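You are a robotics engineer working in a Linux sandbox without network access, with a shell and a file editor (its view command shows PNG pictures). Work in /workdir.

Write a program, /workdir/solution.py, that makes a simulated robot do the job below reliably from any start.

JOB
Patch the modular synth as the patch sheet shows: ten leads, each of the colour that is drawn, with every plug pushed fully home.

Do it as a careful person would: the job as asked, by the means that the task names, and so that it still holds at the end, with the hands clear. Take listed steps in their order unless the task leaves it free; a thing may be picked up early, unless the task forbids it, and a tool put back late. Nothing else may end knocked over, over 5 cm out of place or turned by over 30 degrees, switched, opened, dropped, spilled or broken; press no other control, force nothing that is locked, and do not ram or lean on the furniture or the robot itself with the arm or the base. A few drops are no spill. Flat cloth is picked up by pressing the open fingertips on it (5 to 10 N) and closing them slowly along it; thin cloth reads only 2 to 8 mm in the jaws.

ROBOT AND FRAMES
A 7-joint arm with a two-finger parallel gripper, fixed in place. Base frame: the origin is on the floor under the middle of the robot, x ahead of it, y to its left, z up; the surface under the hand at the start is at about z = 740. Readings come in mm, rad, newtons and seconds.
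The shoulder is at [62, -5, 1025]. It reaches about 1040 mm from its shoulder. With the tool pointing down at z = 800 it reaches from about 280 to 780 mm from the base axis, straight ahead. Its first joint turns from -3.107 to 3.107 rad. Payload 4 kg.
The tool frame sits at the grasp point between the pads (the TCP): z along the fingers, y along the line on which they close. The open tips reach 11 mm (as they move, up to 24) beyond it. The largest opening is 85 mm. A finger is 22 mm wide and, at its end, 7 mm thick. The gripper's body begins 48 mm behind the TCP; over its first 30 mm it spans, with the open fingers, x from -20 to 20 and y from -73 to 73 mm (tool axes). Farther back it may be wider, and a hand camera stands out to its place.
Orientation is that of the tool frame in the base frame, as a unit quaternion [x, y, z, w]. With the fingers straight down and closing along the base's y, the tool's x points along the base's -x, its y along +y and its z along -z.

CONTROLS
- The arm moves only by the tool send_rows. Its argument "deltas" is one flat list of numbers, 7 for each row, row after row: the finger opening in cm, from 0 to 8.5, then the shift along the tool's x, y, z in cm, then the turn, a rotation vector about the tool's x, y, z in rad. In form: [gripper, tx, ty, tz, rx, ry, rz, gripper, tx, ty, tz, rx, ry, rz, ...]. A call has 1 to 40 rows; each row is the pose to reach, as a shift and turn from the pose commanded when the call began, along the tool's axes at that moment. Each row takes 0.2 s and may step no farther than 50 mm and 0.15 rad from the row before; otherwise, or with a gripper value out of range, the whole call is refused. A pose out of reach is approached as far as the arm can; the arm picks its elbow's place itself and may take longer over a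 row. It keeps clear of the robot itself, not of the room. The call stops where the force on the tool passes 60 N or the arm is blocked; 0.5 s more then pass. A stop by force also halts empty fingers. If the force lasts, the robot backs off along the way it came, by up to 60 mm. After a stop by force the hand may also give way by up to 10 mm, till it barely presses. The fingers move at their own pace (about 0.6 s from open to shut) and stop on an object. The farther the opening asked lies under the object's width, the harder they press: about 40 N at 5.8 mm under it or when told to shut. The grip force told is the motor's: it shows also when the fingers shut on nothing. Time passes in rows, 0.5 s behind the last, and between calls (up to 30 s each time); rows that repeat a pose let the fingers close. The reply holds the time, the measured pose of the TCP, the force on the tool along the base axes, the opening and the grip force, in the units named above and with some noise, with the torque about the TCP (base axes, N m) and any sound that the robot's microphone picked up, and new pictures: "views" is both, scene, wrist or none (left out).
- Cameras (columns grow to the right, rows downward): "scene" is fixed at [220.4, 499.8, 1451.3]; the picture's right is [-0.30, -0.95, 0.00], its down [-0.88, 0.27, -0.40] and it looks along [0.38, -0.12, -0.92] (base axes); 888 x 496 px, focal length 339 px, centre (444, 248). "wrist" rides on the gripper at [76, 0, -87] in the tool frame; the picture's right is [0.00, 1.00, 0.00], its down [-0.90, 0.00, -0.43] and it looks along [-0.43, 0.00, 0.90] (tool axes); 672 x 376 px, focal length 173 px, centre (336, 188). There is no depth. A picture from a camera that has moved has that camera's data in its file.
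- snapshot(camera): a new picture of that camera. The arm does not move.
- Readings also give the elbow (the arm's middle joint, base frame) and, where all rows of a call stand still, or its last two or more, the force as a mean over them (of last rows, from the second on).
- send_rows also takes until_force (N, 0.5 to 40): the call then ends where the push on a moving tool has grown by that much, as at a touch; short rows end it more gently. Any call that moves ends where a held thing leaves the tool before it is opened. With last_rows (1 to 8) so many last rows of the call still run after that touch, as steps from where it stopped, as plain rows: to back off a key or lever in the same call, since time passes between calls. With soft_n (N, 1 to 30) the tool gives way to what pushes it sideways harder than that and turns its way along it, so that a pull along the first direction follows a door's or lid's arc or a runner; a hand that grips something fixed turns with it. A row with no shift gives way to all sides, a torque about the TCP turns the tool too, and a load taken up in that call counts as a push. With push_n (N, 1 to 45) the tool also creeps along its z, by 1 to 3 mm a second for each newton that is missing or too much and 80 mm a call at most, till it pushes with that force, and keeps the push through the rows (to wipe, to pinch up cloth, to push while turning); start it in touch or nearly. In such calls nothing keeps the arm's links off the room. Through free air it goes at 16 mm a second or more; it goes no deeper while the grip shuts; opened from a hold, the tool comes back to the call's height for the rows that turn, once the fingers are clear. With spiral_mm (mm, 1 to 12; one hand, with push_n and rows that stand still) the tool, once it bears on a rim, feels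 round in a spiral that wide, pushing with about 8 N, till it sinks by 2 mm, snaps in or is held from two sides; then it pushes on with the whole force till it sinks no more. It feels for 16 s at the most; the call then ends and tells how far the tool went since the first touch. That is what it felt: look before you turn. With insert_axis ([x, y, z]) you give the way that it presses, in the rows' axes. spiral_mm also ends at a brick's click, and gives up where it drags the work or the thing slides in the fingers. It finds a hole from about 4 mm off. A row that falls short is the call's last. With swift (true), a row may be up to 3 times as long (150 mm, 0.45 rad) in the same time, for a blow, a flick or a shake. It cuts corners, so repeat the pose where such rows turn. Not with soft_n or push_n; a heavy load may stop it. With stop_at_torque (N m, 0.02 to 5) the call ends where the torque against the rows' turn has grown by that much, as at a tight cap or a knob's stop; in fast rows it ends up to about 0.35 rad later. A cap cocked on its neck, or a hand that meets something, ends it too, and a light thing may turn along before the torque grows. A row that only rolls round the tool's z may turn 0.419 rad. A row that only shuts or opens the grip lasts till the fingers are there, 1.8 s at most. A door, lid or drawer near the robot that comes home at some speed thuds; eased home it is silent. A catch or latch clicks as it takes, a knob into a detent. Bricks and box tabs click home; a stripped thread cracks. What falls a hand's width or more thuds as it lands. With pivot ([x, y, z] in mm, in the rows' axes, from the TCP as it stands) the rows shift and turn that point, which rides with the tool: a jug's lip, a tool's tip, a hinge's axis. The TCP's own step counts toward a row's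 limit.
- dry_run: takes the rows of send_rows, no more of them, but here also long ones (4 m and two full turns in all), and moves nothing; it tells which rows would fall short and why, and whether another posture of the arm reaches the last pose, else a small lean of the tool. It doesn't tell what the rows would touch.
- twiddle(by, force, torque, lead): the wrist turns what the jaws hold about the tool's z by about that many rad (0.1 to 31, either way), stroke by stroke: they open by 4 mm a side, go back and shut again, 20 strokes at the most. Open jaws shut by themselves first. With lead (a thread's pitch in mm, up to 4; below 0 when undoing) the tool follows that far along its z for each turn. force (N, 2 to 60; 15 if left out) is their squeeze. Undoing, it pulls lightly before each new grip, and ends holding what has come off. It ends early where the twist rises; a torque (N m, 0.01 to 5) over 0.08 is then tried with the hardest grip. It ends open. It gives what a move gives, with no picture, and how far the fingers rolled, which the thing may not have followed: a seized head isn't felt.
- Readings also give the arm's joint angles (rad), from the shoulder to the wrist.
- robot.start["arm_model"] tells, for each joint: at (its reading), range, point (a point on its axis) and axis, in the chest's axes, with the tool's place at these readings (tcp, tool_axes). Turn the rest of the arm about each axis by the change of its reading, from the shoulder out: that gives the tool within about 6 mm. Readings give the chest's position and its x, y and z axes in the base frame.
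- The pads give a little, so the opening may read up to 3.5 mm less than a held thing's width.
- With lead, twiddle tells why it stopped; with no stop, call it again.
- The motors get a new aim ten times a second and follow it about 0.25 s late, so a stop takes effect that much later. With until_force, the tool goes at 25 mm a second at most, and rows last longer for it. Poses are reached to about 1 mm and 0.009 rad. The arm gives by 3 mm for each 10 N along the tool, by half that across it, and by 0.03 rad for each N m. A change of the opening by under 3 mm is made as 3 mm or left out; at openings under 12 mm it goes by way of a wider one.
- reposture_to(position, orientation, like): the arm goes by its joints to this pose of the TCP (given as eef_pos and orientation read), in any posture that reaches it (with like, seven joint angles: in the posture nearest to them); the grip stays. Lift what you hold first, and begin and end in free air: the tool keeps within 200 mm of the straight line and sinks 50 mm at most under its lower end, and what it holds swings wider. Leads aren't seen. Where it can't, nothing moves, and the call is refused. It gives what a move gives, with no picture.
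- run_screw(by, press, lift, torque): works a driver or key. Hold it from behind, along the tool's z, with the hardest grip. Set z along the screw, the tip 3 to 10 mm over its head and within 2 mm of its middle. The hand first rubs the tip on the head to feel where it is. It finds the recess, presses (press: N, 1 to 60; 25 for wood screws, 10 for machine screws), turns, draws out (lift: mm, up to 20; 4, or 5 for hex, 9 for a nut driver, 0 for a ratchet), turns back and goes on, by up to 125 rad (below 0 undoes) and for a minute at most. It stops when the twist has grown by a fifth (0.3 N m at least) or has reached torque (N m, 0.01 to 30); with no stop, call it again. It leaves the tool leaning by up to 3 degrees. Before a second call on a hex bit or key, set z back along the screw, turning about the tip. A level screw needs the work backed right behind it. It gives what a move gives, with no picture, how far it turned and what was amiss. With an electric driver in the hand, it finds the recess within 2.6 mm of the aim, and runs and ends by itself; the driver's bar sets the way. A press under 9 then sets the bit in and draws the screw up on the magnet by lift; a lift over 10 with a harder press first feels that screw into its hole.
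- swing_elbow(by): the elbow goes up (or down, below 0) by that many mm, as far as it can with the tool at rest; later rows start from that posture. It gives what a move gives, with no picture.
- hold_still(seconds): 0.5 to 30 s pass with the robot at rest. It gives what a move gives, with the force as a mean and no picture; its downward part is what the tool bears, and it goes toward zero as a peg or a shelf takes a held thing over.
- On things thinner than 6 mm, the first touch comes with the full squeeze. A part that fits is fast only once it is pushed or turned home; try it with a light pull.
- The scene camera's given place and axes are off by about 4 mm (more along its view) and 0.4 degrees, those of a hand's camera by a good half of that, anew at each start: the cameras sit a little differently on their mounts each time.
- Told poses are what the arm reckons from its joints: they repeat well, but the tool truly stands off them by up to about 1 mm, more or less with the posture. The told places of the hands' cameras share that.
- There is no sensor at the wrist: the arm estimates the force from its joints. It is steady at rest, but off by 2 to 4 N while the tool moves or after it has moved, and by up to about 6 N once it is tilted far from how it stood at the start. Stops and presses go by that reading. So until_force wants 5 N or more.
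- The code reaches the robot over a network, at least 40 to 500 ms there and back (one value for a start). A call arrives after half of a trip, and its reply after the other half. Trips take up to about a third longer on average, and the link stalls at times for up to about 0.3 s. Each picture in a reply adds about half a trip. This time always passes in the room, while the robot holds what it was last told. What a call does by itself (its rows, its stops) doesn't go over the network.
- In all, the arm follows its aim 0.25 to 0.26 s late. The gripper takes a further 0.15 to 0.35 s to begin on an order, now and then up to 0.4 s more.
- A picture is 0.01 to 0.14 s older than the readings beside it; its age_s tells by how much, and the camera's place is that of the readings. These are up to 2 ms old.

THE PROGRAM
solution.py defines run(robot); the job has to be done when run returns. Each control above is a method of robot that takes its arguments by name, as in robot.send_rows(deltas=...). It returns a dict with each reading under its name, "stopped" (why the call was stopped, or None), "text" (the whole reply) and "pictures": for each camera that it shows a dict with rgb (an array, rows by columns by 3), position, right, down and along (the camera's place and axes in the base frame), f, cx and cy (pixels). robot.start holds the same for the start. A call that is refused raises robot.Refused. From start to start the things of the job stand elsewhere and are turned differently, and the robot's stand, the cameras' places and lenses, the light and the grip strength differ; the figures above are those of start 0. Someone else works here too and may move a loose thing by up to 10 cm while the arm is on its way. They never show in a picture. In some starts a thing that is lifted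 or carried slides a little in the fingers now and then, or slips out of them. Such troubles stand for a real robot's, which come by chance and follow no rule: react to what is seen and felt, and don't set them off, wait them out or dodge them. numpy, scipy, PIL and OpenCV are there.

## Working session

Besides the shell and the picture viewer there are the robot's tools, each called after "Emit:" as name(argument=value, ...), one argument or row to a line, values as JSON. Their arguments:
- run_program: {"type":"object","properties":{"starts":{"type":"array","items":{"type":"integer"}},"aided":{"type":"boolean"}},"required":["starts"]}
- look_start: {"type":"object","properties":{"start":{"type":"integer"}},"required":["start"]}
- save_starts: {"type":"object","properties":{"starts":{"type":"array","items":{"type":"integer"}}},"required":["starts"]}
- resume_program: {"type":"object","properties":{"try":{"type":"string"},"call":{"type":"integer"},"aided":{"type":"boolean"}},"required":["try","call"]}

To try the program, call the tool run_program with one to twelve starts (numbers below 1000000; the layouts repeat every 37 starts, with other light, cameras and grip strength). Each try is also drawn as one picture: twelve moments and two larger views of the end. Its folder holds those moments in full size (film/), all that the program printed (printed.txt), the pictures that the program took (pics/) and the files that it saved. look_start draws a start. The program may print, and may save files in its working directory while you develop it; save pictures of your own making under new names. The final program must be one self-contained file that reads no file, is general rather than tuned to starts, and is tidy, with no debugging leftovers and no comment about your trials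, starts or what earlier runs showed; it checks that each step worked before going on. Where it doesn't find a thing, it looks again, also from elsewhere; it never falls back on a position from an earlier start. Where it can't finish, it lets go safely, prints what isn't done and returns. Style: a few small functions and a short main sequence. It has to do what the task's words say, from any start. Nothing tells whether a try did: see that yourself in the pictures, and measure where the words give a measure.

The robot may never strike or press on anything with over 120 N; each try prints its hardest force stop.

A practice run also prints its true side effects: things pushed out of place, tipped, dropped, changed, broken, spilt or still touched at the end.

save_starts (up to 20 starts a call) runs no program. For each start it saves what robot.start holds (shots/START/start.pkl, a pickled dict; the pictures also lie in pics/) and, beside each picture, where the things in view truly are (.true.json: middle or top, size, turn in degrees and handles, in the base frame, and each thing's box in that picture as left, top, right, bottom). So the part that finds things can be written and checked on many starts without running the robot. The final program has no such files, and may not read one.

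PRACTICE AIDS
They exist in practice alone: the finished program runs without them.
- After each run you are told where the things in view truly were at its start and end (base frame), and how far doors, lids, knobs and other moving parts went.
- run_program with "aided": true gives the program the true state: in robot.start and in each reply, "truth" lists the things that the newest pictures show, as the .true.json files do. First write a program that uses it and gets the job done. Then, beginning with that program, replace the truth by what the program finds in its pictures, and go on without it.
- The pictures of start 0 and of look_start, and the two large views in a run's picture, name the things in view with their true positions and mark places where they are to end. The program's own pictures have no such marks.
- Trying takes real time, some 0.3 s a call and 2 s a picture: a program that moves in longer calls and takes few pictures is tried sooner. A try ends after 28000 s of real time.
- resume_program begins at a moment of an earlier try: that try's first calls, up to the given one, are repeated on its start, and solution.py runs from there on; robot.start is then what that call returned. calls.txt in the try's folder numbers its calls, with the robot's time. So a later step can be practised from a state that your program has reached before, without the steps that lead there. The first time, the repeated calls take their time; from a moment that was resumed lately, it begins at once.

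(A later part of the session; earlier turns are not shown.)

```bash
cd /workdir && cat src/50_plugs.py src/55_cords.py src/57_sheet.py
```

```text
# ---------------------------------------------------------------- finding plugs

def paint(view, colour):
    """How much each pixel looks like the colour of a lead, from 0 to about 1."""
    if colour not in view.paints:
        rgb = cv2.GaussianBlur(view.rgb.astype(np.float32), (0, 0), 0.6) / view.grey.astype(np.float32)
        level = rgb.mean(2)
        chroma = (rgb - level[..., None]) / (level[..., None] + 0.15)
        strength = np.linalg.norm(chroma, axis=2)
        if colour == "white":
            ground = cv2.medianBlur(np.clip(level * 90, 1, 255).astype(np.uint8), 35) / np.float32(90)
            amount = np.clip((level / np.maximum(ground, 0.6) - 1.02) / 0.22, 0, 1) * np.clip(2.5 - strength / 0.08, 0, 1)
        else:
            hue = np.array(LEAD_TINTS[colour], np.float32) - np.mean(LEAD_TINTS[colour])
            hue = hue / (np.mean(LEAD_TINTS[colour]) + 0.15)
            along = chroma @ unit(hue)
            aside = np.sqrt(np.maximum(strength ** 2 - along ** 2, 0))
            glare = 1 + np.clip((np.median(view.rgb, 2) - 235) / 20, 0, 1)
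            amount = np.clip((along - 4 * np.maximum(aside - 0.04 - 0.16 * along, 0)) * glare / np.linalg.norm(hue), 0, 1.1)
        view.paints[colour] = amount.astype(np.float32)
    return view.paints[colour]


def outline():
    """Points just in and just outside a plug's outline, as factors of five vectors, and their weights."""
    edges = [(u, r, 0, 0, 1) for u, r in PROFILE] + [(HALF_BODY, r, np.sqrt(30 - r * r), 1, 0) for r in (2.8, 3.4, 4.0)]
    points = np.array([(1, u, side * (r + out * gap * across), bulge, out * gap * ahead, -out)
                       for u, r, bulge, ahead, across in edges
                       for side in (-1, 1) for gap in (0.8, 1.9, 3.0) for out in (-1, 1) if r - gap * across > 0], np.float32)
    return points[:, :5].T.copy(), 2 * points[:, 5] / len(points)


def likeness(view, colour, middles, axes, shape=outline()):
    """How well plugs with these middles and axes fit the view: about 0.7 at best."""
    middles, axes = (middles - view.place[:3, 3]) @ view.place[:3, :3], axes @ view.place[:3, :3]
    sight = unit(middles)
    facing = (axes * sight).sum(1, keepdims=True)
    ahead = unit(axes - facing * sight)
    vectors = np.stack([middles, axes, np.cross(ahead, sight), np.abs(facing) * ahead, ahead]).T.astype(np.float32)
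    x, y, z = vectors @ shape[0]
    scale = np.float32(view.f) / np.maximum(z, 1)
    seen = cv2.remap(paint(view, colour), x * scale + np.float32(view.centre[0]), y * scale + np.float32(view.centre[1]), cv2.INTER_LINEAR)
    return seen @ shape[1]


def heading(yaw, pitch=0.0):
    return np.stack([np.cos(yaw) * np.cos(pitch), np.sin(yaw) * np.cos(pitch), -np.sin(pitch) + 0 * yaw], -1)


def resting_height(pitch):
    dip = np.sin(pitch)
    return np.maximum(PLUG_RADIUS * np.cos(pitch) + HALF_BODY * np.abs(dip), 1.7 + TIP * dip)


def climb(score, crowd, spread, rounds=14):
    """The best of a crowd of guesses after some rounds of ever smaller changes, and its score."""
    rng = np.random.default_rng(0)
    for k in range(rounds):
        best = crowd[np.argsort(-score(crowd))[:max(4, 24 - 3 * k)]]
        children = best[rng.integers(len(best), size=200)] + rng.normal(size=(200, len(spread))) * spread * 0.8 ** k
        crowd = np.vstack([best, best.mean(0), children])
    scores = score(crowd)
    return crowd[scores.argmax()], scores.max()


def fit_plug(views, colour, seed, eye):
    """The plug near the sight line from eye to seed: (x, y, z, yaw, pitch, how well it fits)."""
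    def score(plugs):
        lift = plugs[:, 2] - resting_height(plugs[:, 4])
        fits = np.sort([likeness(view, colour, plugs[:, :3], heading(*plugs[:, 3:].T)) for view in views], 0)
        fit = np.average(fits, 0, [0.25 if len(views) > 2 else 1] + [1] * (len(views) - 1))
        return fit - 0.002 * np.sqrt(np.abs(lift) + 1) - 0.02 * np.maximum(-1 - lift, 0) - 0.04 * plugs[:, 4] ** 2

    rng, n = np.random.default_rng(1), 900
    rise = 45 * rng.random(n) ** 4 * (len(views) > 1)
    places = seed + np.outer(rise, (eye - seed) / (eye - seed)[2]) + rng.normal(size=(n, 3)) * (2.5, 2.5, 0)
    crowd = np.column_stack([places, rng.uniform(-np.pi, np.pi, n), rng.normal(size=n) * rise / 60])
    found = climb(score, crowd, np.array([2, 2, 1.5, 0.15, 0.12]), 8)[0]
    flipped = np.r_[found[:3] - 4 * heading(*found[3:]), found[3] + np.pi, -found[4]]
    return max((np.hstack(climb(score, plug[None], np.array([2, 2, 1.5, 0.1, 0.12]))) for plug in (found, flipped)), key=lambda plug: plug[5])


def on_synth(points, margin=0.0):
    return (np.abs(points[..., 1]) < 192 + margin) & (points[..., 0] > -21 - margin)


def blobs(view, colour):
    """Places just over the table at which the view shows something shaped like a plug."""
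    grid = np.moveaxis(np.mgrid[-330:200:2, -660:440:2, 6:7][..., 0], 0, -1).astype(float)
    image = view.sample(paint(view, colour), grid)
    blob = cv2.GaussianBlur(image, (0, 0), 2) - cv2.GaussianBlur(image, (0, 0), 8)
    peaks = (blob == cv2.dilate(blob, np.ones((7, 7)))) & (blob > 0.17) & ~on_synth(grid)
    nudges = np.mgrid[-2:3:2, -2:3:2, 0:1, 0:2 * np.pi:np.pi / 12].reshape(4, -1).T
    return [place for place in grid[peaks] if view.shows(place)
            and likeness(view, colour, place + nudges[:, :3], heading(nudges[:, 3])).max() > 0.33]


def find_plugs(views, colour, near=None, within=np.inf):
    """The loose plugs of one colour that the views agree on, best fit first."""
    found = []
    for view in views:
        for seed in blobs(view, colour):
            known = any(np.linalg.norm(view.pixels(plug[:3]) - view.pixels(seed)) < 6 for plug in found)
            if known or near is not None and np.linalg.norm(seed - near[:3]) > within:
                continue
            witnesses = sorted((other for other in views if other.shows(seed)), key=lambda other: np.linalg.norm(other.place[:3, 3] - seed))
            plug = fit_plug(witnesses[:4], colour, seed, view.place[:3, 3])
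            if plug[5] > 0.3 and not on_synth(plug[:3]):
                found.append(plug)
    plugs = []
    for plug in sorted(found, key=lambda plug: -plug[5]):
        if all(np.linalg.norm(plug[:3] - other[:3]) > 10 for other in plugs):
            plugs.append(plug)
    return plugs


def strands(view, colour):
    """The thin lines of a colour in the view, and where the fingers do not hide them."""
    if (colour, "thin") not in view.paints:
        thin = cv2.GaussianBlur(cv2.morphologyEx(paint(view, colour), cv2.MORPH_TOPHAT, np.ones((19, 19))), (0, 0), 1.0)
        free = view.past_fingers(np.dstack(np.indices(thin.shape)[::-1]))
        view.paints[colour, "thin"] = np.dstack([np.sqrt(np.clip(thin, 0, 0.7)), free]).astype(np.float32)
    return view.paints[colour, "thin"]


def trace_cord(views, colour, start, length):
    """Points along the cord that begins with two given ones: the smooth line that the views best agree on."""
    rng = np.random.default_rng(0)
    paths, scores = start[None], np.zeros(1)
    for _ in range(length // 6):
        parents = rng.integers(len(paths), size=3000)
        before = unit(paths[parents, -1] - paths[parents, -2])
        after = unit(before + 0.22 * rng.normal(size=before.shape))
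        points = paths[parents, -1] + 6 * after
        seen, free = np.moveaxis([view.sample(strands(view, colour), points) for view in views], -1, 0)
        weights = free / [np.linalg.norm(points - view.place[:3, 3], axis=1) for view in views]
        agreement = ((weights * seen).sum(0) / (weights.sum(0) + 0.002)) ** 2
        gains = scores[parents] + agreement - 0.5 * (1 - (before * after).sum(1)) - (points[:, 2] < 0)
        order = np.argsort(-gains)
        distinct = np.unique(np.round(points[order] / 1.5) @ (1, 1e3, 1e6), return_index=True)[1]
        best = order[np.sort(distinct)[:200]]
        paths, scores = np.concatenate([paths[parents[best]], points[best, None]], 1), gains[best]
    return paths[0]


def plug_of(views, colour, cord, plugs):
    """Of the loose plugs, the one on the cord that leaves a jack (as a list), and none that is joined to another of them."""
    gaps = {}
    for k, plug in enumerate(plugs):
        if np.linalg.norm(plug[:3] - cord[1]) < LEAD_LENGTH + 15:
            back = obstacles(trace_cord(views, colour, plug[:3] - np.outer((14, 20), heading(*plug[3:5])), LEAD_LENGTH)[-15:])
            gap = min(np.linalg.norm(plug[:3] - cord[-1]), back.query(cord[1])[0])
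            if gap < 30 or all(back.query(other[:3])[0] > 25 for other in plugs if other is not plug):
                gaps[k] = gap
    return [plugs[min(gaps, key=gaps.get)]] if gaps else []


def emptiness(views, jack, colour):
    """Above zero if the views show the jack's hole rather than a plug of this colour in it; one at most."""
    body = jack_at(jack, np.arange(4, 21, 4))
    witnesses = [view for view in views if view.shows(body[2], 10)]
    signs = [len(jack_marks(view, [jack], 1.5)) - view.sample(paint(view, colour), body).mean() for view in witnesses]
    return np.mean(signs or [0])


def stretches(cord):
    """Fairly level places on the last part of a cord, in the form of plugs that fit by zero."""
    ways = unit(cord[2:] - cord[:-2])
    places = np.column_stack([cord[1:-1], np.arctan2(ways[:, 1], ways[:, 0]), -np.arcsin(ways[:, 2]), np.zeros(len(ways))])
    return [place for place in places[-20:-7:2] if abs(place[4]) < deg(50)]


def refit_stretch(views, colour, stretch):
    """A stretch of cord, corrected by closer views."""
    def score(places):
        points = places[:, None, :3] + heading(*places[:, 3:].T)[:, None] * np.arange(-12, 13, 4)[:, None]
        seen = np.mean([view.sample(strands(view, colour), points)[..., 0] for view in views], (0, 2))
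        return seen - 0.0005 * ((places - stretch[:5]) ** 2).sum(1)

    place, fit = climb(score, stretch[None, :5], np.array([4, 4, 4, 0.15, 0.15]))
    log("stretch", stretch, place, round(fit, 2))  #DEV
    if fit < 0.3:
        raise Trouble("the cord is not where it was")
    return np.r_[place, 0]
# ---------------------------------------------------------------- reading the patch sheet

def on_sheet(places, columns, down):
    """Points of the drawing, so far below its row of knobs, for places (x, y, yaw) of that row's middle."""
    back, left, up = (np.multiply.outer(columns - 5.5, DRAWN_PITCH * ACROSS) - np.multiply.outer(down, SHEET_SLOPE)).T
    x, y, yaw = np.moveaxis(places, -1, 0)[..., None]
    cos, sin = np.cos(yaw), np.sin(yaw)
    return np.stack(np.broadcast_arrays(x + back * cos - left * sin, y + back * sin + left * cos, SHEET_KNOBS[2] + up), -1)


def find_sheet(views):
    """The sheet's place at which twelve dark discs lie where the knobs are drawn, with the modules' tints between them."""
    columns, tints = np.arange(12), tones(MODULE_TINTS)[:, 1:]
    images = [cv2.GaussianBlur(tones(view.rgb), (0, 0), 4) for view in views]

    def score(places):
        total = 0
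        for view, image in zip(views, images):
            discs, gaps = (view.sample(image, on_sheet(places, columns + shift, 0)) for shift in (0, 0.5))
            hues = gaps[:, ::2, 1:] - gaps[:, ::2, 1:].mean(1, keepdims=True)
            total = total + np.clip(gaps - discs, 0, 0.5)[:, :-1, 0].mean(1) + (hues * (tints - tints.mean(0))).sum((1, 2))
        return total

    places = np.mgrid[-50:51:4, -60:61:3, -0.14:0.141:0.02].reshape(3, -1).T + (*SHEET_KNOBS[:2], 0)
    return climb(score, places, np.array([2, 2, 0.01]))[0]


def read_sheet(views, place):
    """The leads drawn, each as (colour, lower column, upper column); None if they are not all made out."""
    def tones_at(columns, down):
        return np.median([tones(view.sample(view.rgb, on_sheet(place, columns, down))) for view in views], 0)

    def drawn(lower, upper):
        start, end = np.array([lower * DRAWN_PITCH, DRAWN_ROWS[0]]), np.array([upper * DRAWN_PITCH, DRAWN_ROWS[1]])
        points, aside = np.linspace(start, end, 40)[5:-5], 4.5 * unit(end - start)[::-1] * (1, -1)
        left, line, right = (tones_at(across / DRAWN_PITCH, down) for side in (-1, 0, 1) for across, down in [(points + side * aside).T])
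        return np.linalg.norm(np.median(2 * line - left - right, 0) * (3, 1, 1)) ** 0.5

    paper = np.median(tones_at(np.linspace(0, 11, 40), PAPER_ROW), 0) - tones(PAPER)
    dots = np.array([tones_at(np.arange(12), down) for down in DRAWN_ROWS]) - paper
    inks = np.linalg.norm((dots[:, :, None] - tones([*INKS.values(), BARE_JACK])) * (2, 1, 1), axis=3).argmin(2)
    log("sheet", place, inks.ravel()); read_sheet.dbg = dots, drawn  #DEV
    patch = []
    for k, colour in enumerate(INKS):
        lowers, uppers = (np.flatnonzero(row == k).tolist() for row in inks)
        if len(lowers) != len(uppers) or len(lowers) > 5:
            return None
        uppers = max(itertools.permutations(uppers), key=lambda order: sum(map(drawn, lowers, order)))
        patch += [(colour, lower, upper) for lower, upper in zip(lowers, uppers)]
    return sorted(patch, key=lambda lead: lead[1]) if len(patch) == LEADS else None
```

```bash
cd /workdir && cat src/60_plan.py src/70_moves.py
```

```text
# ---------------------------------------------------------------- planning

def room_gap(arm, points):
    """How far points are from the table, the synth with its knobs, the sheet and the walls."""
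    x, y, z = np.moveaxis(points, -1, 0)
    up, out = (points - JACK_Z * UP) @ SLOPE, (points - JACK_Z * UP) @ NORMAL
    knobs = np.linalg.norm(np.maximum([out - 16, np.abs(up - 76) - 9, np.abs(y) - 175], 0), axis=0)
    back, left = ((points - (*arm.sheet[:2], 0)) @ heading(arm.sheet[2] + turn) for turn in (0, np.pi / 2))
    sheet = np.max([0.5 * (z - SHEET_KNOBS[2]) - 0.866 * back - 8, -135 - back, np.abs(left) - 218, z - 370], 0)
    return np.min([z, synth_gap(points), knobs, sheet, 375 - y, 320 - x], 0)


def cramp(arm, poses):
    """How near the poses bring the arm to folding up, to its full stretch or to a straight wrist, where it swings about."""
    frames = matrix(np.atleast_2d(poses))
    span = frames[:, :3, 3] - WRIST * frames[:, :3, 2] - arm.shoulder
    reach, left = np.linalg.norm(span, axis=1, keepdims=True), unit(np.cross(UP, span))
    along = (UPPER_ARM ** 2 - FOREARM ** 2 + reach ** 2) / (2 * reach)
    forearm = unit(span - along * unit(span) - np.sqrt(np.maximum(UPPER_ARM ** 2 - along ** 2, 0)) * np.cross(unit(span), left))
    back, aside = ((frames[:, :3, 2] * way).sum(1) for way in (np.cross(left, forearm), left))
    return max(370 - reach.min(), 0) ** 2 / 550 + max(reach.max() - 715, 0) / 2 + max(0.5 - np.hypot(np.maximum(back, 0), aside).min(), 0) ** 2 / 0.005


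def is_free(arm, poses):
    """Whether at all these poses the hand is clear of the room and the plugs in jacks, and the arm not too cramped."""
    balls, radii = carried(poses, HAND_BALLS[:, :3]), HAND_BALLS[:, 3]
    return (np.all(room_gap(arm, balls) > radii) and cramp(arm, poses) < 9
            and np.all(arm.plugs.query(balls, distance_upper_bound=70)[0] > radii + PLUG_RADIUS))


def brushing(arm, poses):
    """How deep the hand would reach into cords in the air; the fingers, which can hook them, count most."""
    return (np.maximum(10 - arm.cord_gaps(poses), 0) * np.where(HAND_BALLS[:, 2] > -40, 1, 0.12)).sum()


def strains(arm, paths):
    """For each path, how awkward the postures along it would be; infinite where the arm fails or meets the room."""
    paths = [[arm.pose, *between([arm.pose, *path], 45.0, 0.16)] for path in paths]
    q, to_work, total = np.tile(arm.q, (len(paths), 1)), np.linalg.inv(arm.work), 0
    for step in range(max(map(len, paths))):
        q, joints, miss = arm.joints.towards(q, arm.work @ matrix(np.array([path[min(step, len(path) - 1)] for path in paths])))
        shoulder, elbow, wrist = apply(to_work, joints[:, [1, 3, 5]]).transpose(1, 0, 2)
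        strain = 3 * np.maximum(elbow_aside(shoulder, elbow, wrist) - 70, 0) + 400 * np.maximum(np.abs(q[:, [4, 6]]) - (1.7, 2.8), 0).sum(1)
        clear = room_gap(arm, np.linspace(elbow, wrist, 4)).min(0) > 60
        total = total + np.where((miss < 10) & (clear | (step < 2)), strain, np.inf) / 30
    return total + strain


def rank(arm, paths, tether=None):
    """(cost, path) for the few best of the paths that are clear, by length, cords brushed and postures.

    A tether is (x, y, z, length): where the held lead's other end is fixed, and how far the hand may go from there.
    """
    priced, here = {}, arm.pose
    for path in paths:
        poses = np.array([here, *between([here, *path], 20.0, 0.2)])
        slack = tether is None or np.linalg.norm(poses[:, :3] - tether[:3], axis=1).max() < max(tether[3] + 10, np.linalg.norm(here[:3] - tether[:3]) + 5)
        if slack and is_free(arm, poses[min(2, len(poses) - 1):]):
            length = np.linalg.norm(np.diff(poses, axis=0) * (1, 1, 1, 100, 100, 100), axis=1).sum()
            priced[round(length + 8 * brushing(arm, poses) + 300 * cramp(arm, poses))] = path
    costs = [cost for cost in sorted(priced) if cost < min(priced) + 500][:40]
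    totals = costs + strains(arm, [priced[cost] for cost in costs]) if costs else []
    return [(totals[k], priced[costs[k]]) for k in np.argsort(totals)[:3] if totals[k] < np.inf]


def routes(arm, *ends, heights=(70, 130, 170, HIGH, 260), fronts=(np.inf, -175), tether=None):
    """The best ways out to one of the fronts (x), up, across and down to the ends."""
    def gate(pose, top, style, front):
        turn = np.r_[pose[3], pose[4:] * style] if style is not None else np.r_[arm.bearing(pose), 0, abs(pose[5])]
        x = min(pose[0], front)
        return [np.r_[x, pose[1:3], turn]] * int(x < pose[0]) + [np.r_[x, pose[1], max(top, pose[2] - 40), turn]]

    choices = itertools.product(heights, (1, 0.5, 0, None), fronts, fronts)
    ways = [gate(arm.pose, top, style, out) + gate(ends[0], top, style, back)[::-1] for top, style, out, back in choices]
    ways += [[]] * (np.inf in fronts)
    return rank(arm, [way + list(ends) for way in ways], tether) if is_free(arm, ends) else []


def first_in_reach(arm, ranked):
    return next((path for _, path in ranked if arm.reaches(path)), None)


def best_option(arm, options, **limits):
    """Of options (cost, thing, ends), the thing and the way to its ends that are cheapest together, or None."""
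    best, bounds = (np.inf, None), [cost + cramp(arm, ends) + 1 for cost, _, ends in options]
    for k in np.argsort(bounds)[:40]:
        cost, thing, ends = options[k]
        if bounds[k] < best[0]:
            ranked = [(total, path) for total, path in routes(arm, *ends, **limits)[:2] if cost + total / 300 < best[0]]
            path = first_in_reach(arm, ranked)
            best = (cost + ranked[0][0] / 300, (thing, path)) if path else best
    return best[1]


def turned_round(plug):
    return np.r_[plug[:3], plug[3] + np.pi, -plug[4], plug[5:]]


def clutter(views, points):
    """How surely leads lie at each of the points, from 0 to 1; far more on the synth."""
    seen = [np.where(view.past_fingers(view.pixels(points)), np.max([view.sample(paint(view, colour), points) for colour in LEAD_TINTS], 0), 1)
            for view in views]
    return np.clip(np.min(seen, 0) * 2.5 - 0.5, 0, 1) + 9 * (synth_gap(points) < 1)


def grasp_pose(plug, yaw, tilt, back=0.0):
    """The hand pose that takes a plug by the back half of its body, or so much farther back, as deep as the table allows."""
    pose = np.array([0, 0, 0, yaw, 0, tilt])
    turn, lean = matrix(pose)[:3, :3], np.clip((tilt + plug[4]) / deg(35), 0, 1)
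    depth = 18 + abs(back) / 8 if plug[5] else 12
    pose = shifted(pose, plug[:3] - (6.5 * lean + back) * heading(*plug[3:5]) - turn @ (-5 * lean, 0, depth))
    return shifted(pose, max(0.5 - apply(matrix(pose), FINGERTIPS)[:, 2].min(), 0) * UP)


def hover(grasp):
    """The pose from which a grasp is looked at and entered."""
    return shifted(grasp, 14 * UP - 55 * matrix(grasp)[:3, 2])


def orbit(pose, plug, angle):
    """The pose swung round the level line through a plug."""
    turn = Rotation.from_rotvec(angle * heading(pose[3])).as_matrix()
    return pose_of(rigid(turn, plug[:3] - turn @ plug[:3]) @ matrix(pose), pose[3])


def crowding(views, grasp, opening):
    """How much of other things lies where the fingers would come down or close."""
    grid = np.mgrid[-12:11:3, 8.5:opening / 2 + 7.6:1.5, 0:1].reshape(3, -1).T
    x, y, z = apply(matrix(grasp), (-4, 0, 20))
    return clutter(views, apply(upright(x, y, max(z, 6), grasp[3]), np.vstack([grid, grid * (1, -1, 1)]))).sum() / 12


def way_in(arm, grasp, tether):
    """How much a grasp's entry brushes cords, and the entry: from above, or under them from the plug's tip if its tether allows."""
    raised = shifted(grasp, 14 * UP)
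    above, front = ([start, raised, grasp] for start in (hover(grasp), shifted(raised, 75 * heading(grasp[3]))))
    entries = [(brushing(arm, between([above[0], *above], 20.0)), above)]
    if tether is not None and entries[0][0] > 16 and np.linalg.norm(front[0][:3] - tether[:3]) < tether[3] and is_free(arm, front):
        entries.append((8 + brushing(arm, between([front[0], *front], 20.0)) / 3, front))
    return min(entries, key=lambda entry: entry[0])


def grasps(arm, plug, views, urge, tether):
    """(cost, (plug, opening), way in) for the grasps on a plug or a stretch of cord that are clear.

    The urge is how much is given for a grasp that will do for a jack: slanted and on the plug's body.
    """
    bearing, askew = arm.bearing(plug), [(skew, 27 * bool(plug[5])) for skew in range(-40, 41, 20)]
    holds = askew + [(skew, 0) for skew in range(-30, 31, 10) if plug[5]]
    failures = sum(np.linalg.norm(place - plug[:3]) < 20 for place in arm.shunned)
    for backwards, slant, (skew, tail) in itertools.product((False, True), SLANTS, holds):
        taken, thin = turned_round(plug) if backwards else plug, tail or not plug[5]
        yaw = bearing + wrap(taken[3] + deg(skew) - bearing)
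        grasp = grasp_pose(taken, yaw, deg(slant) - taken[4] * (not backwards), -tail if backwards else tail)
        if abs(yaw - bearing) < deg(150) and is_free(arm, [hover(grasp), grasp]):
            fits = urge and slant >= LEAST_SLANT and not (backwards or thin)
            cost = (48 - slant) / 12 if fits else urge + abs(slant - 12) / 24 + backwards + tail / 9 + 6 * (not plug[5])
            crowd, opening = min((crowding(views, grasp, opening) + 0.15 * (opening != OPEN), opening)
                                 for opening in (NARROW, OPEN, WIDE) if opening > (10 if thin else 15) + 0.4 * abs(skew))
            brush, way = way_in(arm, grasp, tether if fits else None)
            cost += (skew / (20 if thin else 10)) ** 2 + crowd * (3 + 2 * crowd) * (1 + failures) + brush / 4 + 3 * failures
            yield cost, (plug, opening), way


def plan_grasp(arm, plugs, views, urge, tether=None):
    """The best grasp within reach on one of the plugs: (plug, opening), and the way down.

    Plugs on the left come first, and those that point away from the robot, whose leads will trail in front.
    """
    if not plugs:
        raise Trouble("no plug is seen")
    merits = np.array([plug[1] / 25 + 2 * np.cos(plug[3]) for plug in plugs])
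    real = np.array([plug[5] > 0 for plug in plugs])
    handicaps = real * (merits.max(where=real, initial=-99) - merits)
    plan = best_option(arm, [(cost + handicap + (handicap / 4) ** 3, *rest) for plug, handicap in zip(plugs, handicaps)
                             for cost, *rest in grasps(arm, plug, views, urge, tether)])
    if not plan:
        raise Trouble("no way to take the lead")
    return plan


def tip_of(held):
    return held[0] + TIP * held[1]


def lined_up(held, twist):
    """A grip: the hand's rotation that points the held plug into the panel, twisted about it, and its tip in the tool frame."""
    turn = matrix(np.array([0, 0, 0, 0, 0, np.arctan2(held[1][2], held[1][0]) - np.pi / 4]))[:3, :3]
    return Rotation.from_rotvec(twist * NORMAL).as_matrix() @ turn, tip_of(held)


def grip_axes(grip):
    """For a lined-up plug: the way that the fingers close, the way up the panel across that, and the way in."""
    sideways = grip[0][:, 1]
    return np.array([sideways, np.cross(NORMAL, sideways), -NORMAL])


def seat(grip, jack, out, aside=(0.0, 0.0)):
    """The hand pose that holds a lined-up plug over a jack, its tip this far out."""
    turn, tip = grip
    return pose_of(rigid(turn, jack_at(jack) + (*aside, -out) @ grip_axes(grip) - turn @ tip))


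def lay_pose(arm, held, spot, raised=0.0):
    """The hand pose that lays the held plug at the spot (x, y, z, yaw, pitch), flat or with its tip raised by an angle."""
    middle, axis = held
    yaw = arm.bearing(spot) + wrap(spot[3] + np.pi * (axis[0] < 0) - arm.bearing(spot))
    pose = np.array([0, 0, 0, yaw, 0, np.arctan(axis[2] / axis[0]) + raised])
    pose = shifted(pose, spot[:3] + 20 * raised * UP - apply(matrix(pose), middle))
    return shifted(pose, max(0.5 - apply(matrix(pose), FINGERTIPS)[:, 2].min(), 0) * UP)


def retaking(arm, spot, turns):
    """How awkward it would be to take a plug for a jack at this spot, after one of these turns; infinite if it cannot be done."""
    poses = [pose for turn in turns for grasp in [grasp_pose(np.r_[spot, 1], spot[3] + turn, deg(48))] for pose in (grasp, hover(grasp))]
    return 1.5 * cramp(arm, poses) + brushing(arm, poses) / 8 if is_free(arm, poses) else np.inf


def plan_laying(arm, views, tether, twins=()):
    """The way to a free spot at which the held plug can be laid down and then taken at a slant, even if its cord turns it back.

    The twins are the directions in which other plugs lie close by; it is not laid over them.
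    """
    here, (ahead, left, _), options = apply(arm.hand, arm.held[0]), arm.hand[:3, :3] @ arm.held[1], []
    footprint = np.mgrid[-24:25:4, -16:17:4, 0:1].reshape(3, -1).T
    for x, y, yaw in itertools.product(range(-190, -60, 20), here[1] + np.arange(-200, 141, 20), deg(np.arange(-120, 106, 15))):
        spot = np.array([x, y, PLUG_RADIUS, yaw, 0])
        laid = lay_pose(arm, arm.held, spot)
        ends = [shifted(laid, 14 * UP), laid, hover(laid)]
        cost = np.linalg.norm(spot[:2] - here[:2]) / 80 + abs(laid[3] - arm.pose[3])
        cost += sum(max((spot[:2] - here[:2]) @ twin, 0) for twin in twins) / 12
        if tether is not None:
            away = spot[:3] - tether[:3]
            slack = tether[3] - np.linalg.norm(away)
            cost += abs(wrap(yaw - np.arctan2(away[1], away[0]))) + (slack / 30 if slack > 0 else 99)
        if cost < 12 and abs(laid[3] - arm.bearing(spot)) < deg(135) and is_free(arm, ends):
            cost += retaking(arm, spot, (0, np.clip(0.35 * wrap(np.arctan2(left, ahead) - yaw), -0.5, 0.5))) + brushing(arm, ends) / 4
            options.append((cost + 8 * clutter(views, apply(upright(x, y, 3, yaw), footprint)).mean(), spot, ends))
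    plan = best_option(arm, options, heights=(50, 90, 130, 180), tether=tether)
    if not plan:
        raise Trouble("no place to lay the plug down")
    return plan[1][:-1]


def plan_ferry(arm, held, lane):
    """The way that lifts a lead clear of the table and lays it out along a lane, or None."""
    def aloft(x, y, reach):
        place = np.array([x, y, 365.0])
        tilt = np.arcsin(np.clip((np.linalg.norm((place - arm.shoulder)[:2]) - reach) / WRIST, 0, 0.8))
        return np.r_[place, arm.bearing(place), 0, tilt]

    backwards = held[1][0] < 0
    for far, raised, turn in itertools.product((80, 50, 20, -10), (0, 0.3, 0.6), (0.8, 0.6, -0.8)):
        spot = np.array([far - 260 * backwards, lane, PLUG_RADIUS, np.pi * backwards, 0])
        spot[3] += arm.bearing(spot) + turn
        laid, paths = lay_pose(arm, held, spot, raised), []
        if backwards or retaking(arm, spot, (-0.15, 0.15)) < 6:
            for reach in (370, 440, 510):
                across = [aloft(-165, y, reach) for y in np.linspace(arm.pose[1], lane, 4)]
                way = across[:4 - backwards] + [aloft(far, lane, reach)] * int(backwards) + [shifted(laid, 20 * UP), laid, hover(laid)]
                paths += [way, [np.r_[arm.pose[:2], 280, arm.pose[3:]], *way]]
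        path = first_in_reach(arm, rank(arm, paths))
        if path:
            return path[:-1]


def plan_carry(arm, held, jack, tether):
    """How to line the plug up, and the way to just over a jack: low to the lower row, from above to the upper row.

    A lead whose other end is loose goes well in front of the synth, so that this end comes to lie in the open.
    One that has to cross its own cord does so high over its first plug, where the cord cannot wind round the fingers.
    """
    crosses = tether is not None and tether[1] < jack_at(jack)[1]
    crossing, options = [pose_deg(-40, tether[1] - 45, 210, -25, 28)] if crosses else [], []
    for twist in (0, 15, -15, 30, -30, 45, -45, 60):
        grip = lined_up(held, deg(twist))
        over = seat(grip, jack, 45 if jack[0] == LOWER else 25)
        for k, lead_in in enumerate([(-50, -35, 10), (-25, -10, 5)] if jack[0] == LOWER else [(-10, 0, 55), (-25, 0, 40), (-30, 0, 15)]):
            ends = [*crossing, shifted(over, lead_in), over, seat(grip, jack, 6), seat(grip, jack, -12)]
            options += [(abs(twist) / 10 + k, grip, ends)] * bool(is_free(arm, ends))
    trailing = tether is None and arm.pose[1] < jack_at(jack)[1] - 150
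    for fronts in [(-175,), (-145,)] * int(trailing) + [(np.inf, -175)]:
        plan = best_option(arm, options, heights=(80, 110, 150, 185), fronts=fronts, tether=tether)
        if plan:
            return plan[0][0], plan[1][:-2]
    raise Trouble("no way to the jack")

# ---------------------------------------------------------------- handling a plug

def travel(arm, pose, **options):
    """Goes to a pose by a way that is clear; None if there is none."""
    path = first_in_reach(arm, routes(arm, pose))
    return path and (arm.go(*path, **options) or path)


def look_from(arm, poses):
    """The views from those of the poses that the arm can get to."""
    return [view for view in (travel(arm, pose, look=True) for pose in poses) if view]


def straighten(arm):
    """Undoes a swung-out elbow or a wound-up arm, which would cramp the next moves."""
    arm.opening = OPEN
    arm.raise_elbow(60)
    if abs(arm.q[4]) > 2 or abs(arm.q[2]) > 1.2 or arm.q[5] < 0:
        if travel(arm, pose_deg(*arm.shoulder[:2] + (480, 0), 300, 0, 35)):
            log("unwind", arm.q)  #DEV
            arm.unwind()
            log("unwound", arm.q)  #DEV


def first_sight(arm):
    """The work frame, roughly, from both cameras; the hand is swung about if they do not show the synth."""
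    for turn in (0.0, 0.4, -0.8, 0.4):
        arm.go(pose_of(upright(0, 0, 0, turn) @ matrix(arm.pose), arm.pose[3]))
        work = spot_synth([View(arm.robot.snapshot(camera=camera)["pictures"][camera]) for camera in ("scene", "wrist")])
        if work is not None:
            return work
    raise Trouble("the synth is not seen")


def locate_synth(arm):
    """Sets the work frame, the camera's mount and the table's colour."""
    for _ in range(2):
        arm.work, arm.yaw = first_sight(arm), arm.q[6]
        arm.go(pose_deg(-130, 0, 260, 75), opening=OPEN)
        views = look_from(arm, [pose_deg(*pose) for pose in PANEL_LOOKOUTS])
        frames = fit_synth(views, JACKS, arm.work @ align_jacks(views, JACKS), arm.mount, 1.0)
        if frames:
            arm.work, arm.mount = frames
            table, view = np.mgrid[-200:-40:5, -200:200:5, 0:1].reshape(3, -1).T, views[len(views) // 2].settle(*frames)
            arm.grey = np.median(view.sample(view.rgb, table), 0)
            return
    raise Trouble("the jacks were not found")


def read_patch(arm):
    """Looks at the patch sheet, notes where it stands and returns the leads that it shows."""
    for places in SHEET_LOOKOUTS:
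        views = look_from(arm, [pose_deg(*place, 0, 34) for place in places])
        if views:
            arm.sheet = find_sheet(views)
            patch = read_sheet(views, arm.sheet)
            if patch:
                return patch
    raise Trouble("the patch sheet could not be read")


def check_hold(arm, colour):
    """Looks at the held plug and notes how it really sits in the fingers. Tells whether it is seen."""
    view, hand, aside = arm.go(look=True), arm.hand, np.array([0, 1, 0])
    middle, axis = arm.held[0] * (1, 0, 1), unit(arm.held[1] * (1, 0, 1))

    def moved(x):
        return middle + x[..., :1] * axis + x[..., 1:2] * aside, unit(axis + x[..., 2:] * aside)

    def score(x):
        middles, axes = moved(x)
        return likeness(view, colour, apply(hand, middles), axes @ hand[:3, :3].T) - 10 * x[:, 2] ** 2 - 0.0003 * x[:, 0] ** 2

    x, fit = climb(score, np.outer(np.arange(-22, 15), (1, 0, 0)), np.array([1.5, 0.8, 0.03]))
    log("held", x, round(fit, 2), arm.width)  #DEV
    if fit > 0.35:
        arm.held = moved(x)
    return fit > 0.35


def fit_for_jack(arm):
    """Whether the plug is held by its body and at a slant, with its front standing out of the fingers."""
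    middle, axis = arm.held
    return arm.width >= 10 and axis[0] > 0 and axis[2] > np.sin(deg(LEAST_SLANT)) and middle[2] < 30 and ((11, 0, 24) - middle) @ axis < HALF_BODY + 1


def close_on(arm, plug):
    """Shuts the fingers on a plug and notes its middle and axis in the tool frame."""
    arm.grip(0)
    if not 1.2 < arm.width < 12.2:
        raise Trouble(f"the fingers closed to {arm.width} mm, not on one plug")
    to_tool = np.linalg.inv(arm.hand)
    arm.held = apply(to_tool, plug[:3]) * (1, 0, 1), unit(to_tool[:3, :3] @ heading(*plug[3:5]) * (1, 0, 1))


def lower_to(arm, pose):
    """Comes down gently, and tells how far above the pose something under the hand has ended it."""
    arm.rows(between([arm.pose, pose], 2.5), until_force=6)
    log("lowered", bool(arm.reply["stopped"]), (arm.hand - matrix(pose))[:3, 3], arm.force)  #DEV
    return arm.hand[2, 3] - pose[2]


def look_closely(arm, colour, plug, path):
    """Goes along the path to just over a plug and finds it again in views from above and both sides."""
    def harmless(pose):
        return (is_free(arm, pose) and cramp(arm, pose) < cramp(arm, path[-1]) + 3
                and brushing(arm, pose) < brushing(arm, path[-1]) + 4 and arm.reaches([pose]))

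    views = [arm.go(*path, opening=OPEN, look=True)]
    for side in (1, -1):
        poses = (orbit(path[-1], plug, side * angle) for angle in (0.4, 0.22))
        views += [arm.go(pose, look=True) for pose in itertools.islice(filter(harmless, poses), 1)]
    arm.go(path[-1])
    if not plug[5]:
        return refit_stretch(views, colour, plug), views
    found = find_plugs(views, colour, plug, 30) + [fit_plug(views, colour, plug[:3], views[0].place[:3, 3])]
    found = [other for other in found if other[5] > min(0.42, 0.9 * plug[5])]
    log("close", plug, len(views), *found)  #DEV
    if not found:
        raise Trouble("the plug is not where it was")
    plug = min(found, key=lambda other: np.linalg.norm(other[:3] - plug[:3]))
    if plug[2] < resting_height(plug[4]) + 9 - 2 * len(views):
        plug[4] *= min(abs(plug[4]) / 0.2, 1)
        plug[2] = resting_height(plug[4])
    return plug, views


def take(arm, plug, views, urge, tether):
    """Takes a plug that has been seen from close by, and leaves by the way that the hand came."""
    (_, opening), path = plan_grasp(arm, [plug], views, urge, tether)
    log("grasp", np.degrees([wrap(path[-1][3] - plug[3]), path[-1][5] + plug[4]]), round(brushing(arm, path[-3:])), round(10 * crowding(views, path[-1], opening)), "SLIDE" * int(path[-3][2] < path[-2][2] + 1))  #DEV
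    arm.go(*path[:-1], opening=opening)
    try:
        if lower_to(arm, path[-1]) > 6:
            raise Trouble("something is under the fingers")
        close_on(arm, plug)
    except Trouble:
        arm.grip(opening)
        raise
    finally:
        arm.go(path[-2], path[-3])


def pick(arm, colour, plugs, views, urge=0, tether=None):
    """Takes the handiest of the plugs and returns it; a place where that fails is shunned afterwards."""
    (plug, _), path = plan_grasp(arm, plugs, views, min(urge, 8) if tether is not None else urge)
    try:
        plug, views = look_closely(arm, colour, plug, path[:-2])
        take(arm, plug, views, urge, tether)
    except Trouble:
        arm.shunned.append(plug[:3])
        raise
    return plug


def put_down(arm, path):
    """Lays the held plug on the table at the end of the path and backs off."""
    arm.go(*path[:-1], step=35)
    lower_to(arm, path[-1])
    arm.grip(OPEN)
    arm.held = None
    arm.go(shifted(arm.pose, 14 * UP), shifted(arm.pose, 28 * UP - 30 * matrix(arm.pose)[:3, 2]))


def tip_offset(arm, grip, jack):
    """Where the held plug's tip is from the jack, along the grip's axes."""
    return grip_axes(grip) @ (apply(arm.hand, grip[1]) - jack_at(jack))


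def feel_for_jack(arm, grip, jack):
    """Pokes straight at the panel, in a widening pattern, till the pin goes in. Returns the aim."""
    pattern = [(1.45 * i, 1.7 * (j + i % 2 / 2) - 0.4) for i in range(-3, 4) for j in range(-5, 6)]
    blocked = 0
    for aside in sorted(pattern, key=lambda p: np.hypot(1.4 * p[0], p[1] + 0.41))[:31]:
        drawn = shifted(arm.pose, max(tip_offset(arm, grip, jack)[2] + 3, 5 * bool(blocked), 0) * NORMAL)
        if arm.rows(between([arm.pose, drawn, seat(grip, jack, 4, aside)], 8.0), until_force=9):
            arm.recentre(1.2)
            arm.rows([seat(grip, jack, out, aside) for out in np.arange(2.6, -8.3, -1.2)], until_force=9)
        depth = tip_offset(arm, grip, jack)[2]
        log("poke", np.round(aside, 1), tip_offset(arm, grip, jack), round(arm.force @ NORMAL, 1), arm.reply["stopped"] is not None, arm.width)  #DEV
        if depth > 3.3 and not arm.reply["stopped"] or arm.heard("snap"):
            return aside
        blocked += depth < -3
        if arm.width < 9 or blocked > 3:
            raise Trouble("the plug slipped or is held up")
    raise Trouble("the pin did not find the jack")


def push(arm, grip, jack, aside, force):
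    """Pushes the plug in, unless it has snapped home already, eases off and opens the fingers a little."""
    if not arm.heard("snap"):
        depths = np.arange(tip_offset(arm, grip, jack)[2] + 1.5, 17 + 0.45 * force, 1.2)
        arm.rows([seat(grip, jack, -depth, aside) for depth in depths], until_force=force)
    log("push", tip_offset(arm, grip, jack), round(arm.force @ NORMAL, 1), arm.reply.get("heard"), arm.width)  #DEV
    across, up, depth = tip_offset(arm, grip, jack)
    arm.rows([seat(grip, jack, -depth, (across, up))])
    arm.grip(17)
    arm.recentre(1.2)


def push_home(arm, grip, jack, aside):
    """Pushes the plug till it snaps home, with a fresh grip whenever it sticks."""
    for force in (18, 22, 28, 32, 32):
        push(arm, grip, jack, aside, force)
        if arm.heard("snap"):
            return
        grip, aside = (grip[0], grip[1] * (1, 0, 1)), (0, 0)
        arm.rows([seat(grip, jack, -9)])
        arm.grip(0)
        if arm.width < 9:
            break
    raise Trouble("the plug did not snap in")


def draw_off(arm):
    """Takes the open fingers off a plug in its jack, and warily up out of the cords' reach."""
    clear = shifted(arm.pose, 16 * NORMAL - 24 * matrix(arm.pose)[:3, 2])
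    arm.held, arm.wary = None, True
    arm.go(clear, pose_deg(clear[0] - 20, clear[1], HIGH + 45, 0, 15))
    arm.wary = False


def wriggle(arm, roll, tilt):
    """Gives slack to a cord that has caught the empty hand, narrows and turns the hand, and draws it back."""
    slack = np.r_[arm.pose[:3] - 20 * UP, 0.7 * arm.pose[3] - 0.4, deg(roll), deg(tilt)]
    with contextlib.suppress(Trouble):
        if is_free(arm, slack):
            arm.go(slack, opening=10)
        arm.go(shifted(arm.pose, 30 * UP - 60 * matrix(arm.pose)[:3, 2]))
```

```bash
cd /workdir && cat src/80_job.py; ls runs | tail -15; ls runs/021_start5 | head -30
```

```text
# ---------------------------------------------------------------- the job

class Job:
    """What is known of the patch and its leads: the jacks filled, and the latest views of the table."""

    def __init__(self, arm, patch):
        self.arm, self.patch, self.lanes = arm, patch, list(LANES)
        self.colours = {jack: colour for colour, lower, upper in patch for jack in ((LOWER, lower), (UPPER, upper))}
        self.mates = {jack: mate for _, lower, upper in patch for jack, mate in itertools.permutations([(LOWER, lower), (UPPER, upper)])}
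        self.filled, self.views, self.cords, self.tether = set(), [], {}, None

    def look_round(self):
        arm = self.arm
        for roll, tilt in WRIGGLES:
            with contextlib.suppress(Trouble):
                straighten(arm)
                self.views = look_from(arm, [pose_deg(x, y, HIGH, 0, 8) for x, y in LOOKOUTS[::1 if arm.pose[1] > -90 else -1]])
                if self.views:
                    arm.wary = False
                    return
            log("WRIGGLE")  #DEV
            wriggle(arm, roll, tilt)
        raise Trouble("the hand does not come free to survey the table")

    def follow_synth(self):
        """Moves the work frame along if the synth has been shifted."""
        arm, empty = self.arm, sorted(set(JACKS) - self.filled)
        frames = fit_synth(self.views, empty, arm.work, arm.mount, 0.01)
        rough = None if frames else spot_synth(self.views)
        if rough is not None:
            log("RELOCATE")  #DEV
            rough = rough @ align_jacks([view.settle(rough, arm.mount) for view in self.views], empty)
            frames = fit_synth(self.views, empty, rough, arm.mount, 0.01)
        ends = np.outer((-1, 1), 165 * ACROSS)
        if frames and np.abs(apply(frames[0], ends) - apply(arm.work, ends)).max() > 1.5:
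            log("SHIFTED", (apply(frames[0], ends) - apply(arm.work, ends)).ravel())  #DEV
            arm.work = frames[0]
        self.views = [view.settle(arm.work, arm.mount) for view in self.views]

    def survey(self):
        """Looks along the whole table, checks that the plugs are still in their jacks and maps the cords in the air."""
        arm = self.arm
        self.look_round()
        self.follow_synth()
        doubts = sorted(((emptiness(self.views, jack, self.colours[jack]), jack) for jack in self.filled), reverse=True)
        if doubts and (doubts[0][0] > 0.3 or arm.heard("pop")): log("EMPTY", [(round(d, 2), j) for d, j in doubts[:3]])  #DEV
        self.filled -= {jack for k, (doubt, jack) in enumerate(doubts) if doubt > (0 if k < arm.heard("pop") else 0.85)}
        arm.sounds.clear()
        lengths = {jack: LEAD_LENGTH // (1 + (self.mates[jack] in self.filled)) for jack in self.filled}
        self.cords = {jack: trace_cord(self.views, self.colours[jack], jack_at(jack, (24, 30)), lengths[jack]) for jack in lengths}
        arm.cords = obstacles([point for cord in self.cords.values() for point in cord])
        arm.plugs = obstacles([jack_at(jack, out) for jack in self.filled for out in (8, 22)])
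        keep(self)  #DEV

    def loose(self, colour):
        """The best candidates for the plugs of a colour that are in no jack."""
        plugs = [plug for plug in find_plugs(self.views, colour) if plug[1] < 380 and -300 < plug[0] < 170]
        log("loose", colour, *[p[[0, 1, 2, 3, 5]].round(2) for p in plugs])  #DEV
        count = sum(self.colours[jack] == colour for jack in self.colours if jack not in self.filled)
        return [plug for plug in plugs[:count] if plug[5] > 0.55 * plugs[0][5]]

    def other_end(self, mate):
        """Where the lead from a filled jack can be taken: its loose plug, or else the last part of its cord.

        A cord that comes back to its jack may have been traced either way round.
        """
        def failures(cord):
            return sum(np.linalg.norm(cord[-20:] - place, axis=1).min() < 15 for place in self.arm.shunned)

        own, colour = self.cords[mate], self.colours[mate]
        self.arm.cords = obstacles([point for cord in self.cords.values() for point in (cord[:-22] if cord is own else cord)])
        ways = [own, own[::-1]] if np.linalg.norm(own[-1] - own[0]) < 45 else [own]
        log("end", own[-1])  #DEV
        return plug_of(self.views, colour, own, self.loose(colour)) + stretches(min(ways, key=failures))

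    def park(self, colour, plugs):
        """Carries a lead to a free lane on the right."""
        arm = self.arm
        pick(arm, colour, plugs, self.views)
        for lane in self.lanes:
            path = plan_ferry(arm, arm.held, lane)
            if path:
                log("lane", lane)  #DEV
                self.lanes.remove(lane)
                return put_down(arm, path)
        raise Trouble("no way to a lane")

    def plug_in(self, jack, urge):
        """Puts a plug into the jack, or lays it down so that it can be taken as the jack needs it."""
        arm, colour, mate = self.arm, self.colours[jack], self.mates[jack]
        plugs = self.other_end(mate) if mate in self.filled else self.loose(colour)
        self.tether = np.r_[jack_at(mate, 30), 250] if mate in self.filled else None
        plug = pick(arm, colour, plugs, self.views, urge + 12 * (mate in self.filled), self.tether)
        if not plug[5]:
            self.tether[3] -= 70
        if not (fit_for_jack(arm) and check_hold(arm, colour) and fit_for_jack(arm)):
            log("regrasp", arm.held[0], arm.width)  #DEV
            twins = [unit((other - plug)[:2]) for other in plugs if other[5] and 10 < np.linalg.norm((other - plug)[:2]) < 80]
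            return put_down(arm, plan_laying(arm, self.views, self.tether, twins))
        turn, path = plan_carry(arm, arm.held, jack, self.tether)
        arm.go(*path, step=30)
        arm.go(look=True)  #DEV
        grip = turn, tip_of(arm.held)
        push_home(arm, grip, jack, feel_for_jack(arm, grip, jack))
        self.filled.add(jack)
        draw_off(arm)

    def let_go(self):
        """Gets the hand empty after a step that went wrong."""
        arm = self.arm
        with contextlib.suppress(Trouble):
            if arm.held and arm.pose[2] > 50 and synth_gap(apply(arm.hand, (0, 0, 20))) < 40:
                arm.go(shifted(arm.pose, 30 * NORMAL))
            if arm.held and arm.width > (8 if arm.wary else 1.2):
                put_down(arm, plan_laying(arm, self.views, self.tether))
        arm.grip(OPEN)
        arm.held = None

    def attempt(self, step, *arguments):
        """Tries a step, and then looks at what has come of it."""
        log("STEP", *((self.colours[arguments[0]], arguments[0]) if step == self.plug_in else (arguments[0], (2, len(self.lanes)))), self.arm.q); checkpoint(self)  #DEV
        try:
            step(*arguments)
        except Trouble as trouble:
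            log("TROUBLE", trouble)  #DEV
            self.let_go()
        self.survey()

    def clear_the_way(self):
        """Parks the leads that would come to lie under finished ones: the last needed first, so that it lies lowest."""
        for colour, _, _ in self.patch[::-1] * 2:
            first = min(lower for other, lower, _ in self.patch if other == colour)
            limit = jack_at((LOWER, first))[1] + (20 if first == self.patch[0][1] else -70)
            plugs = self.loose(colour) if self.lanes and not self.filled else []
            if any(plug[1] > limit for plug in plugs):
                self.attempt(self.park, colour, [plug for plug in plugs if plug[1] > limit])

    def missing(self):
        """The jacks still to fill, lead by lead from the left; an upper jack waits for the lead in the jack below it."""
        turns = {jack: (max(jack[1], self.mates[jack][1] if jack[0] == UPPER else 0), jack[0], jack[1]) for jack in self.colours}
        return sorted(set(turns) - self.filled, key=turns.get)

    def fill_jacks(self):
        urges = {jack: list(URGES) for jack in self.colours}
        while self.missing():
            jack = self.missing()[0]
            if not urges[jack]:
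                raise Trouble("too many tries at one jack")
            self.attempt(self.plug_in, jack, urges[jack].pop(0))


def run(robot):
    arm, job = Arm(robot), None
    try:
        if _RES: job = Job(arm, PATCH); resumed(job); return job.fill_jacks()  #DEV
        locate_synth(arm)
        job = Job(arm, read_patch(arm))
        if job.patch != PATCH: log("TROUBLE", "WRONG PATCH", job.patch)  #DEV
        job.survey()
        job.clear_the_way()
        job.fill_jacks()
        log("DONE")  #DEV
    except (Trouble, robot.Refused) as trouble:
        log("TROUBLE", "final", trouble)  #DEV
        if job:
            job.let_go()
        print(f"Not done ({trouble}); jacks (row, column) still empty: {job.missing() if job else 'all'}")
PATCH = [("yellow", 2, 0), ("white", 3, 1), ("blue", 4, 2), ("blue", 5, 9), ("yellow", 6, 3), ("white", 7, 5), ("red", 8, 4), ("green", 9, 6), ("red", 10, 8), ("green", 11, 7)]  #DEV
020_start6
020_start7
020_start8
021_start10
021_start11
021_start13
021_start14
021_start15
021_start16
021_start17
021_start18
021_start19
021_start20
021_start5
021_start9
calls.txt
cords_1008.pkl
cords_103.pkl
cords_1047.pkl
cords_1083.pkl
cords_1118.pkl
cords_1156.pkl
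cords_1190.pkl
cords_1224.pkl
cords_1248.pkl
cords_1278.pkl
cords_1309.pkl
cords_134.pkl
cords_1345.pkl
cords_1385.pkl
cords_1422.pkl
cords_1467.pkl
cords_1537.pkl
cords_1563.pkl
cords_158.pkl
cords_1584.pkl
cords_1613.pkl
cords_1633.pkl
cords_1657.pkl
cords_1681.pkl
cords_1703.pkl
cords_1733.pkl
cords_1755.pkl
cords_1782.pkl
cords_1814.pkl
```

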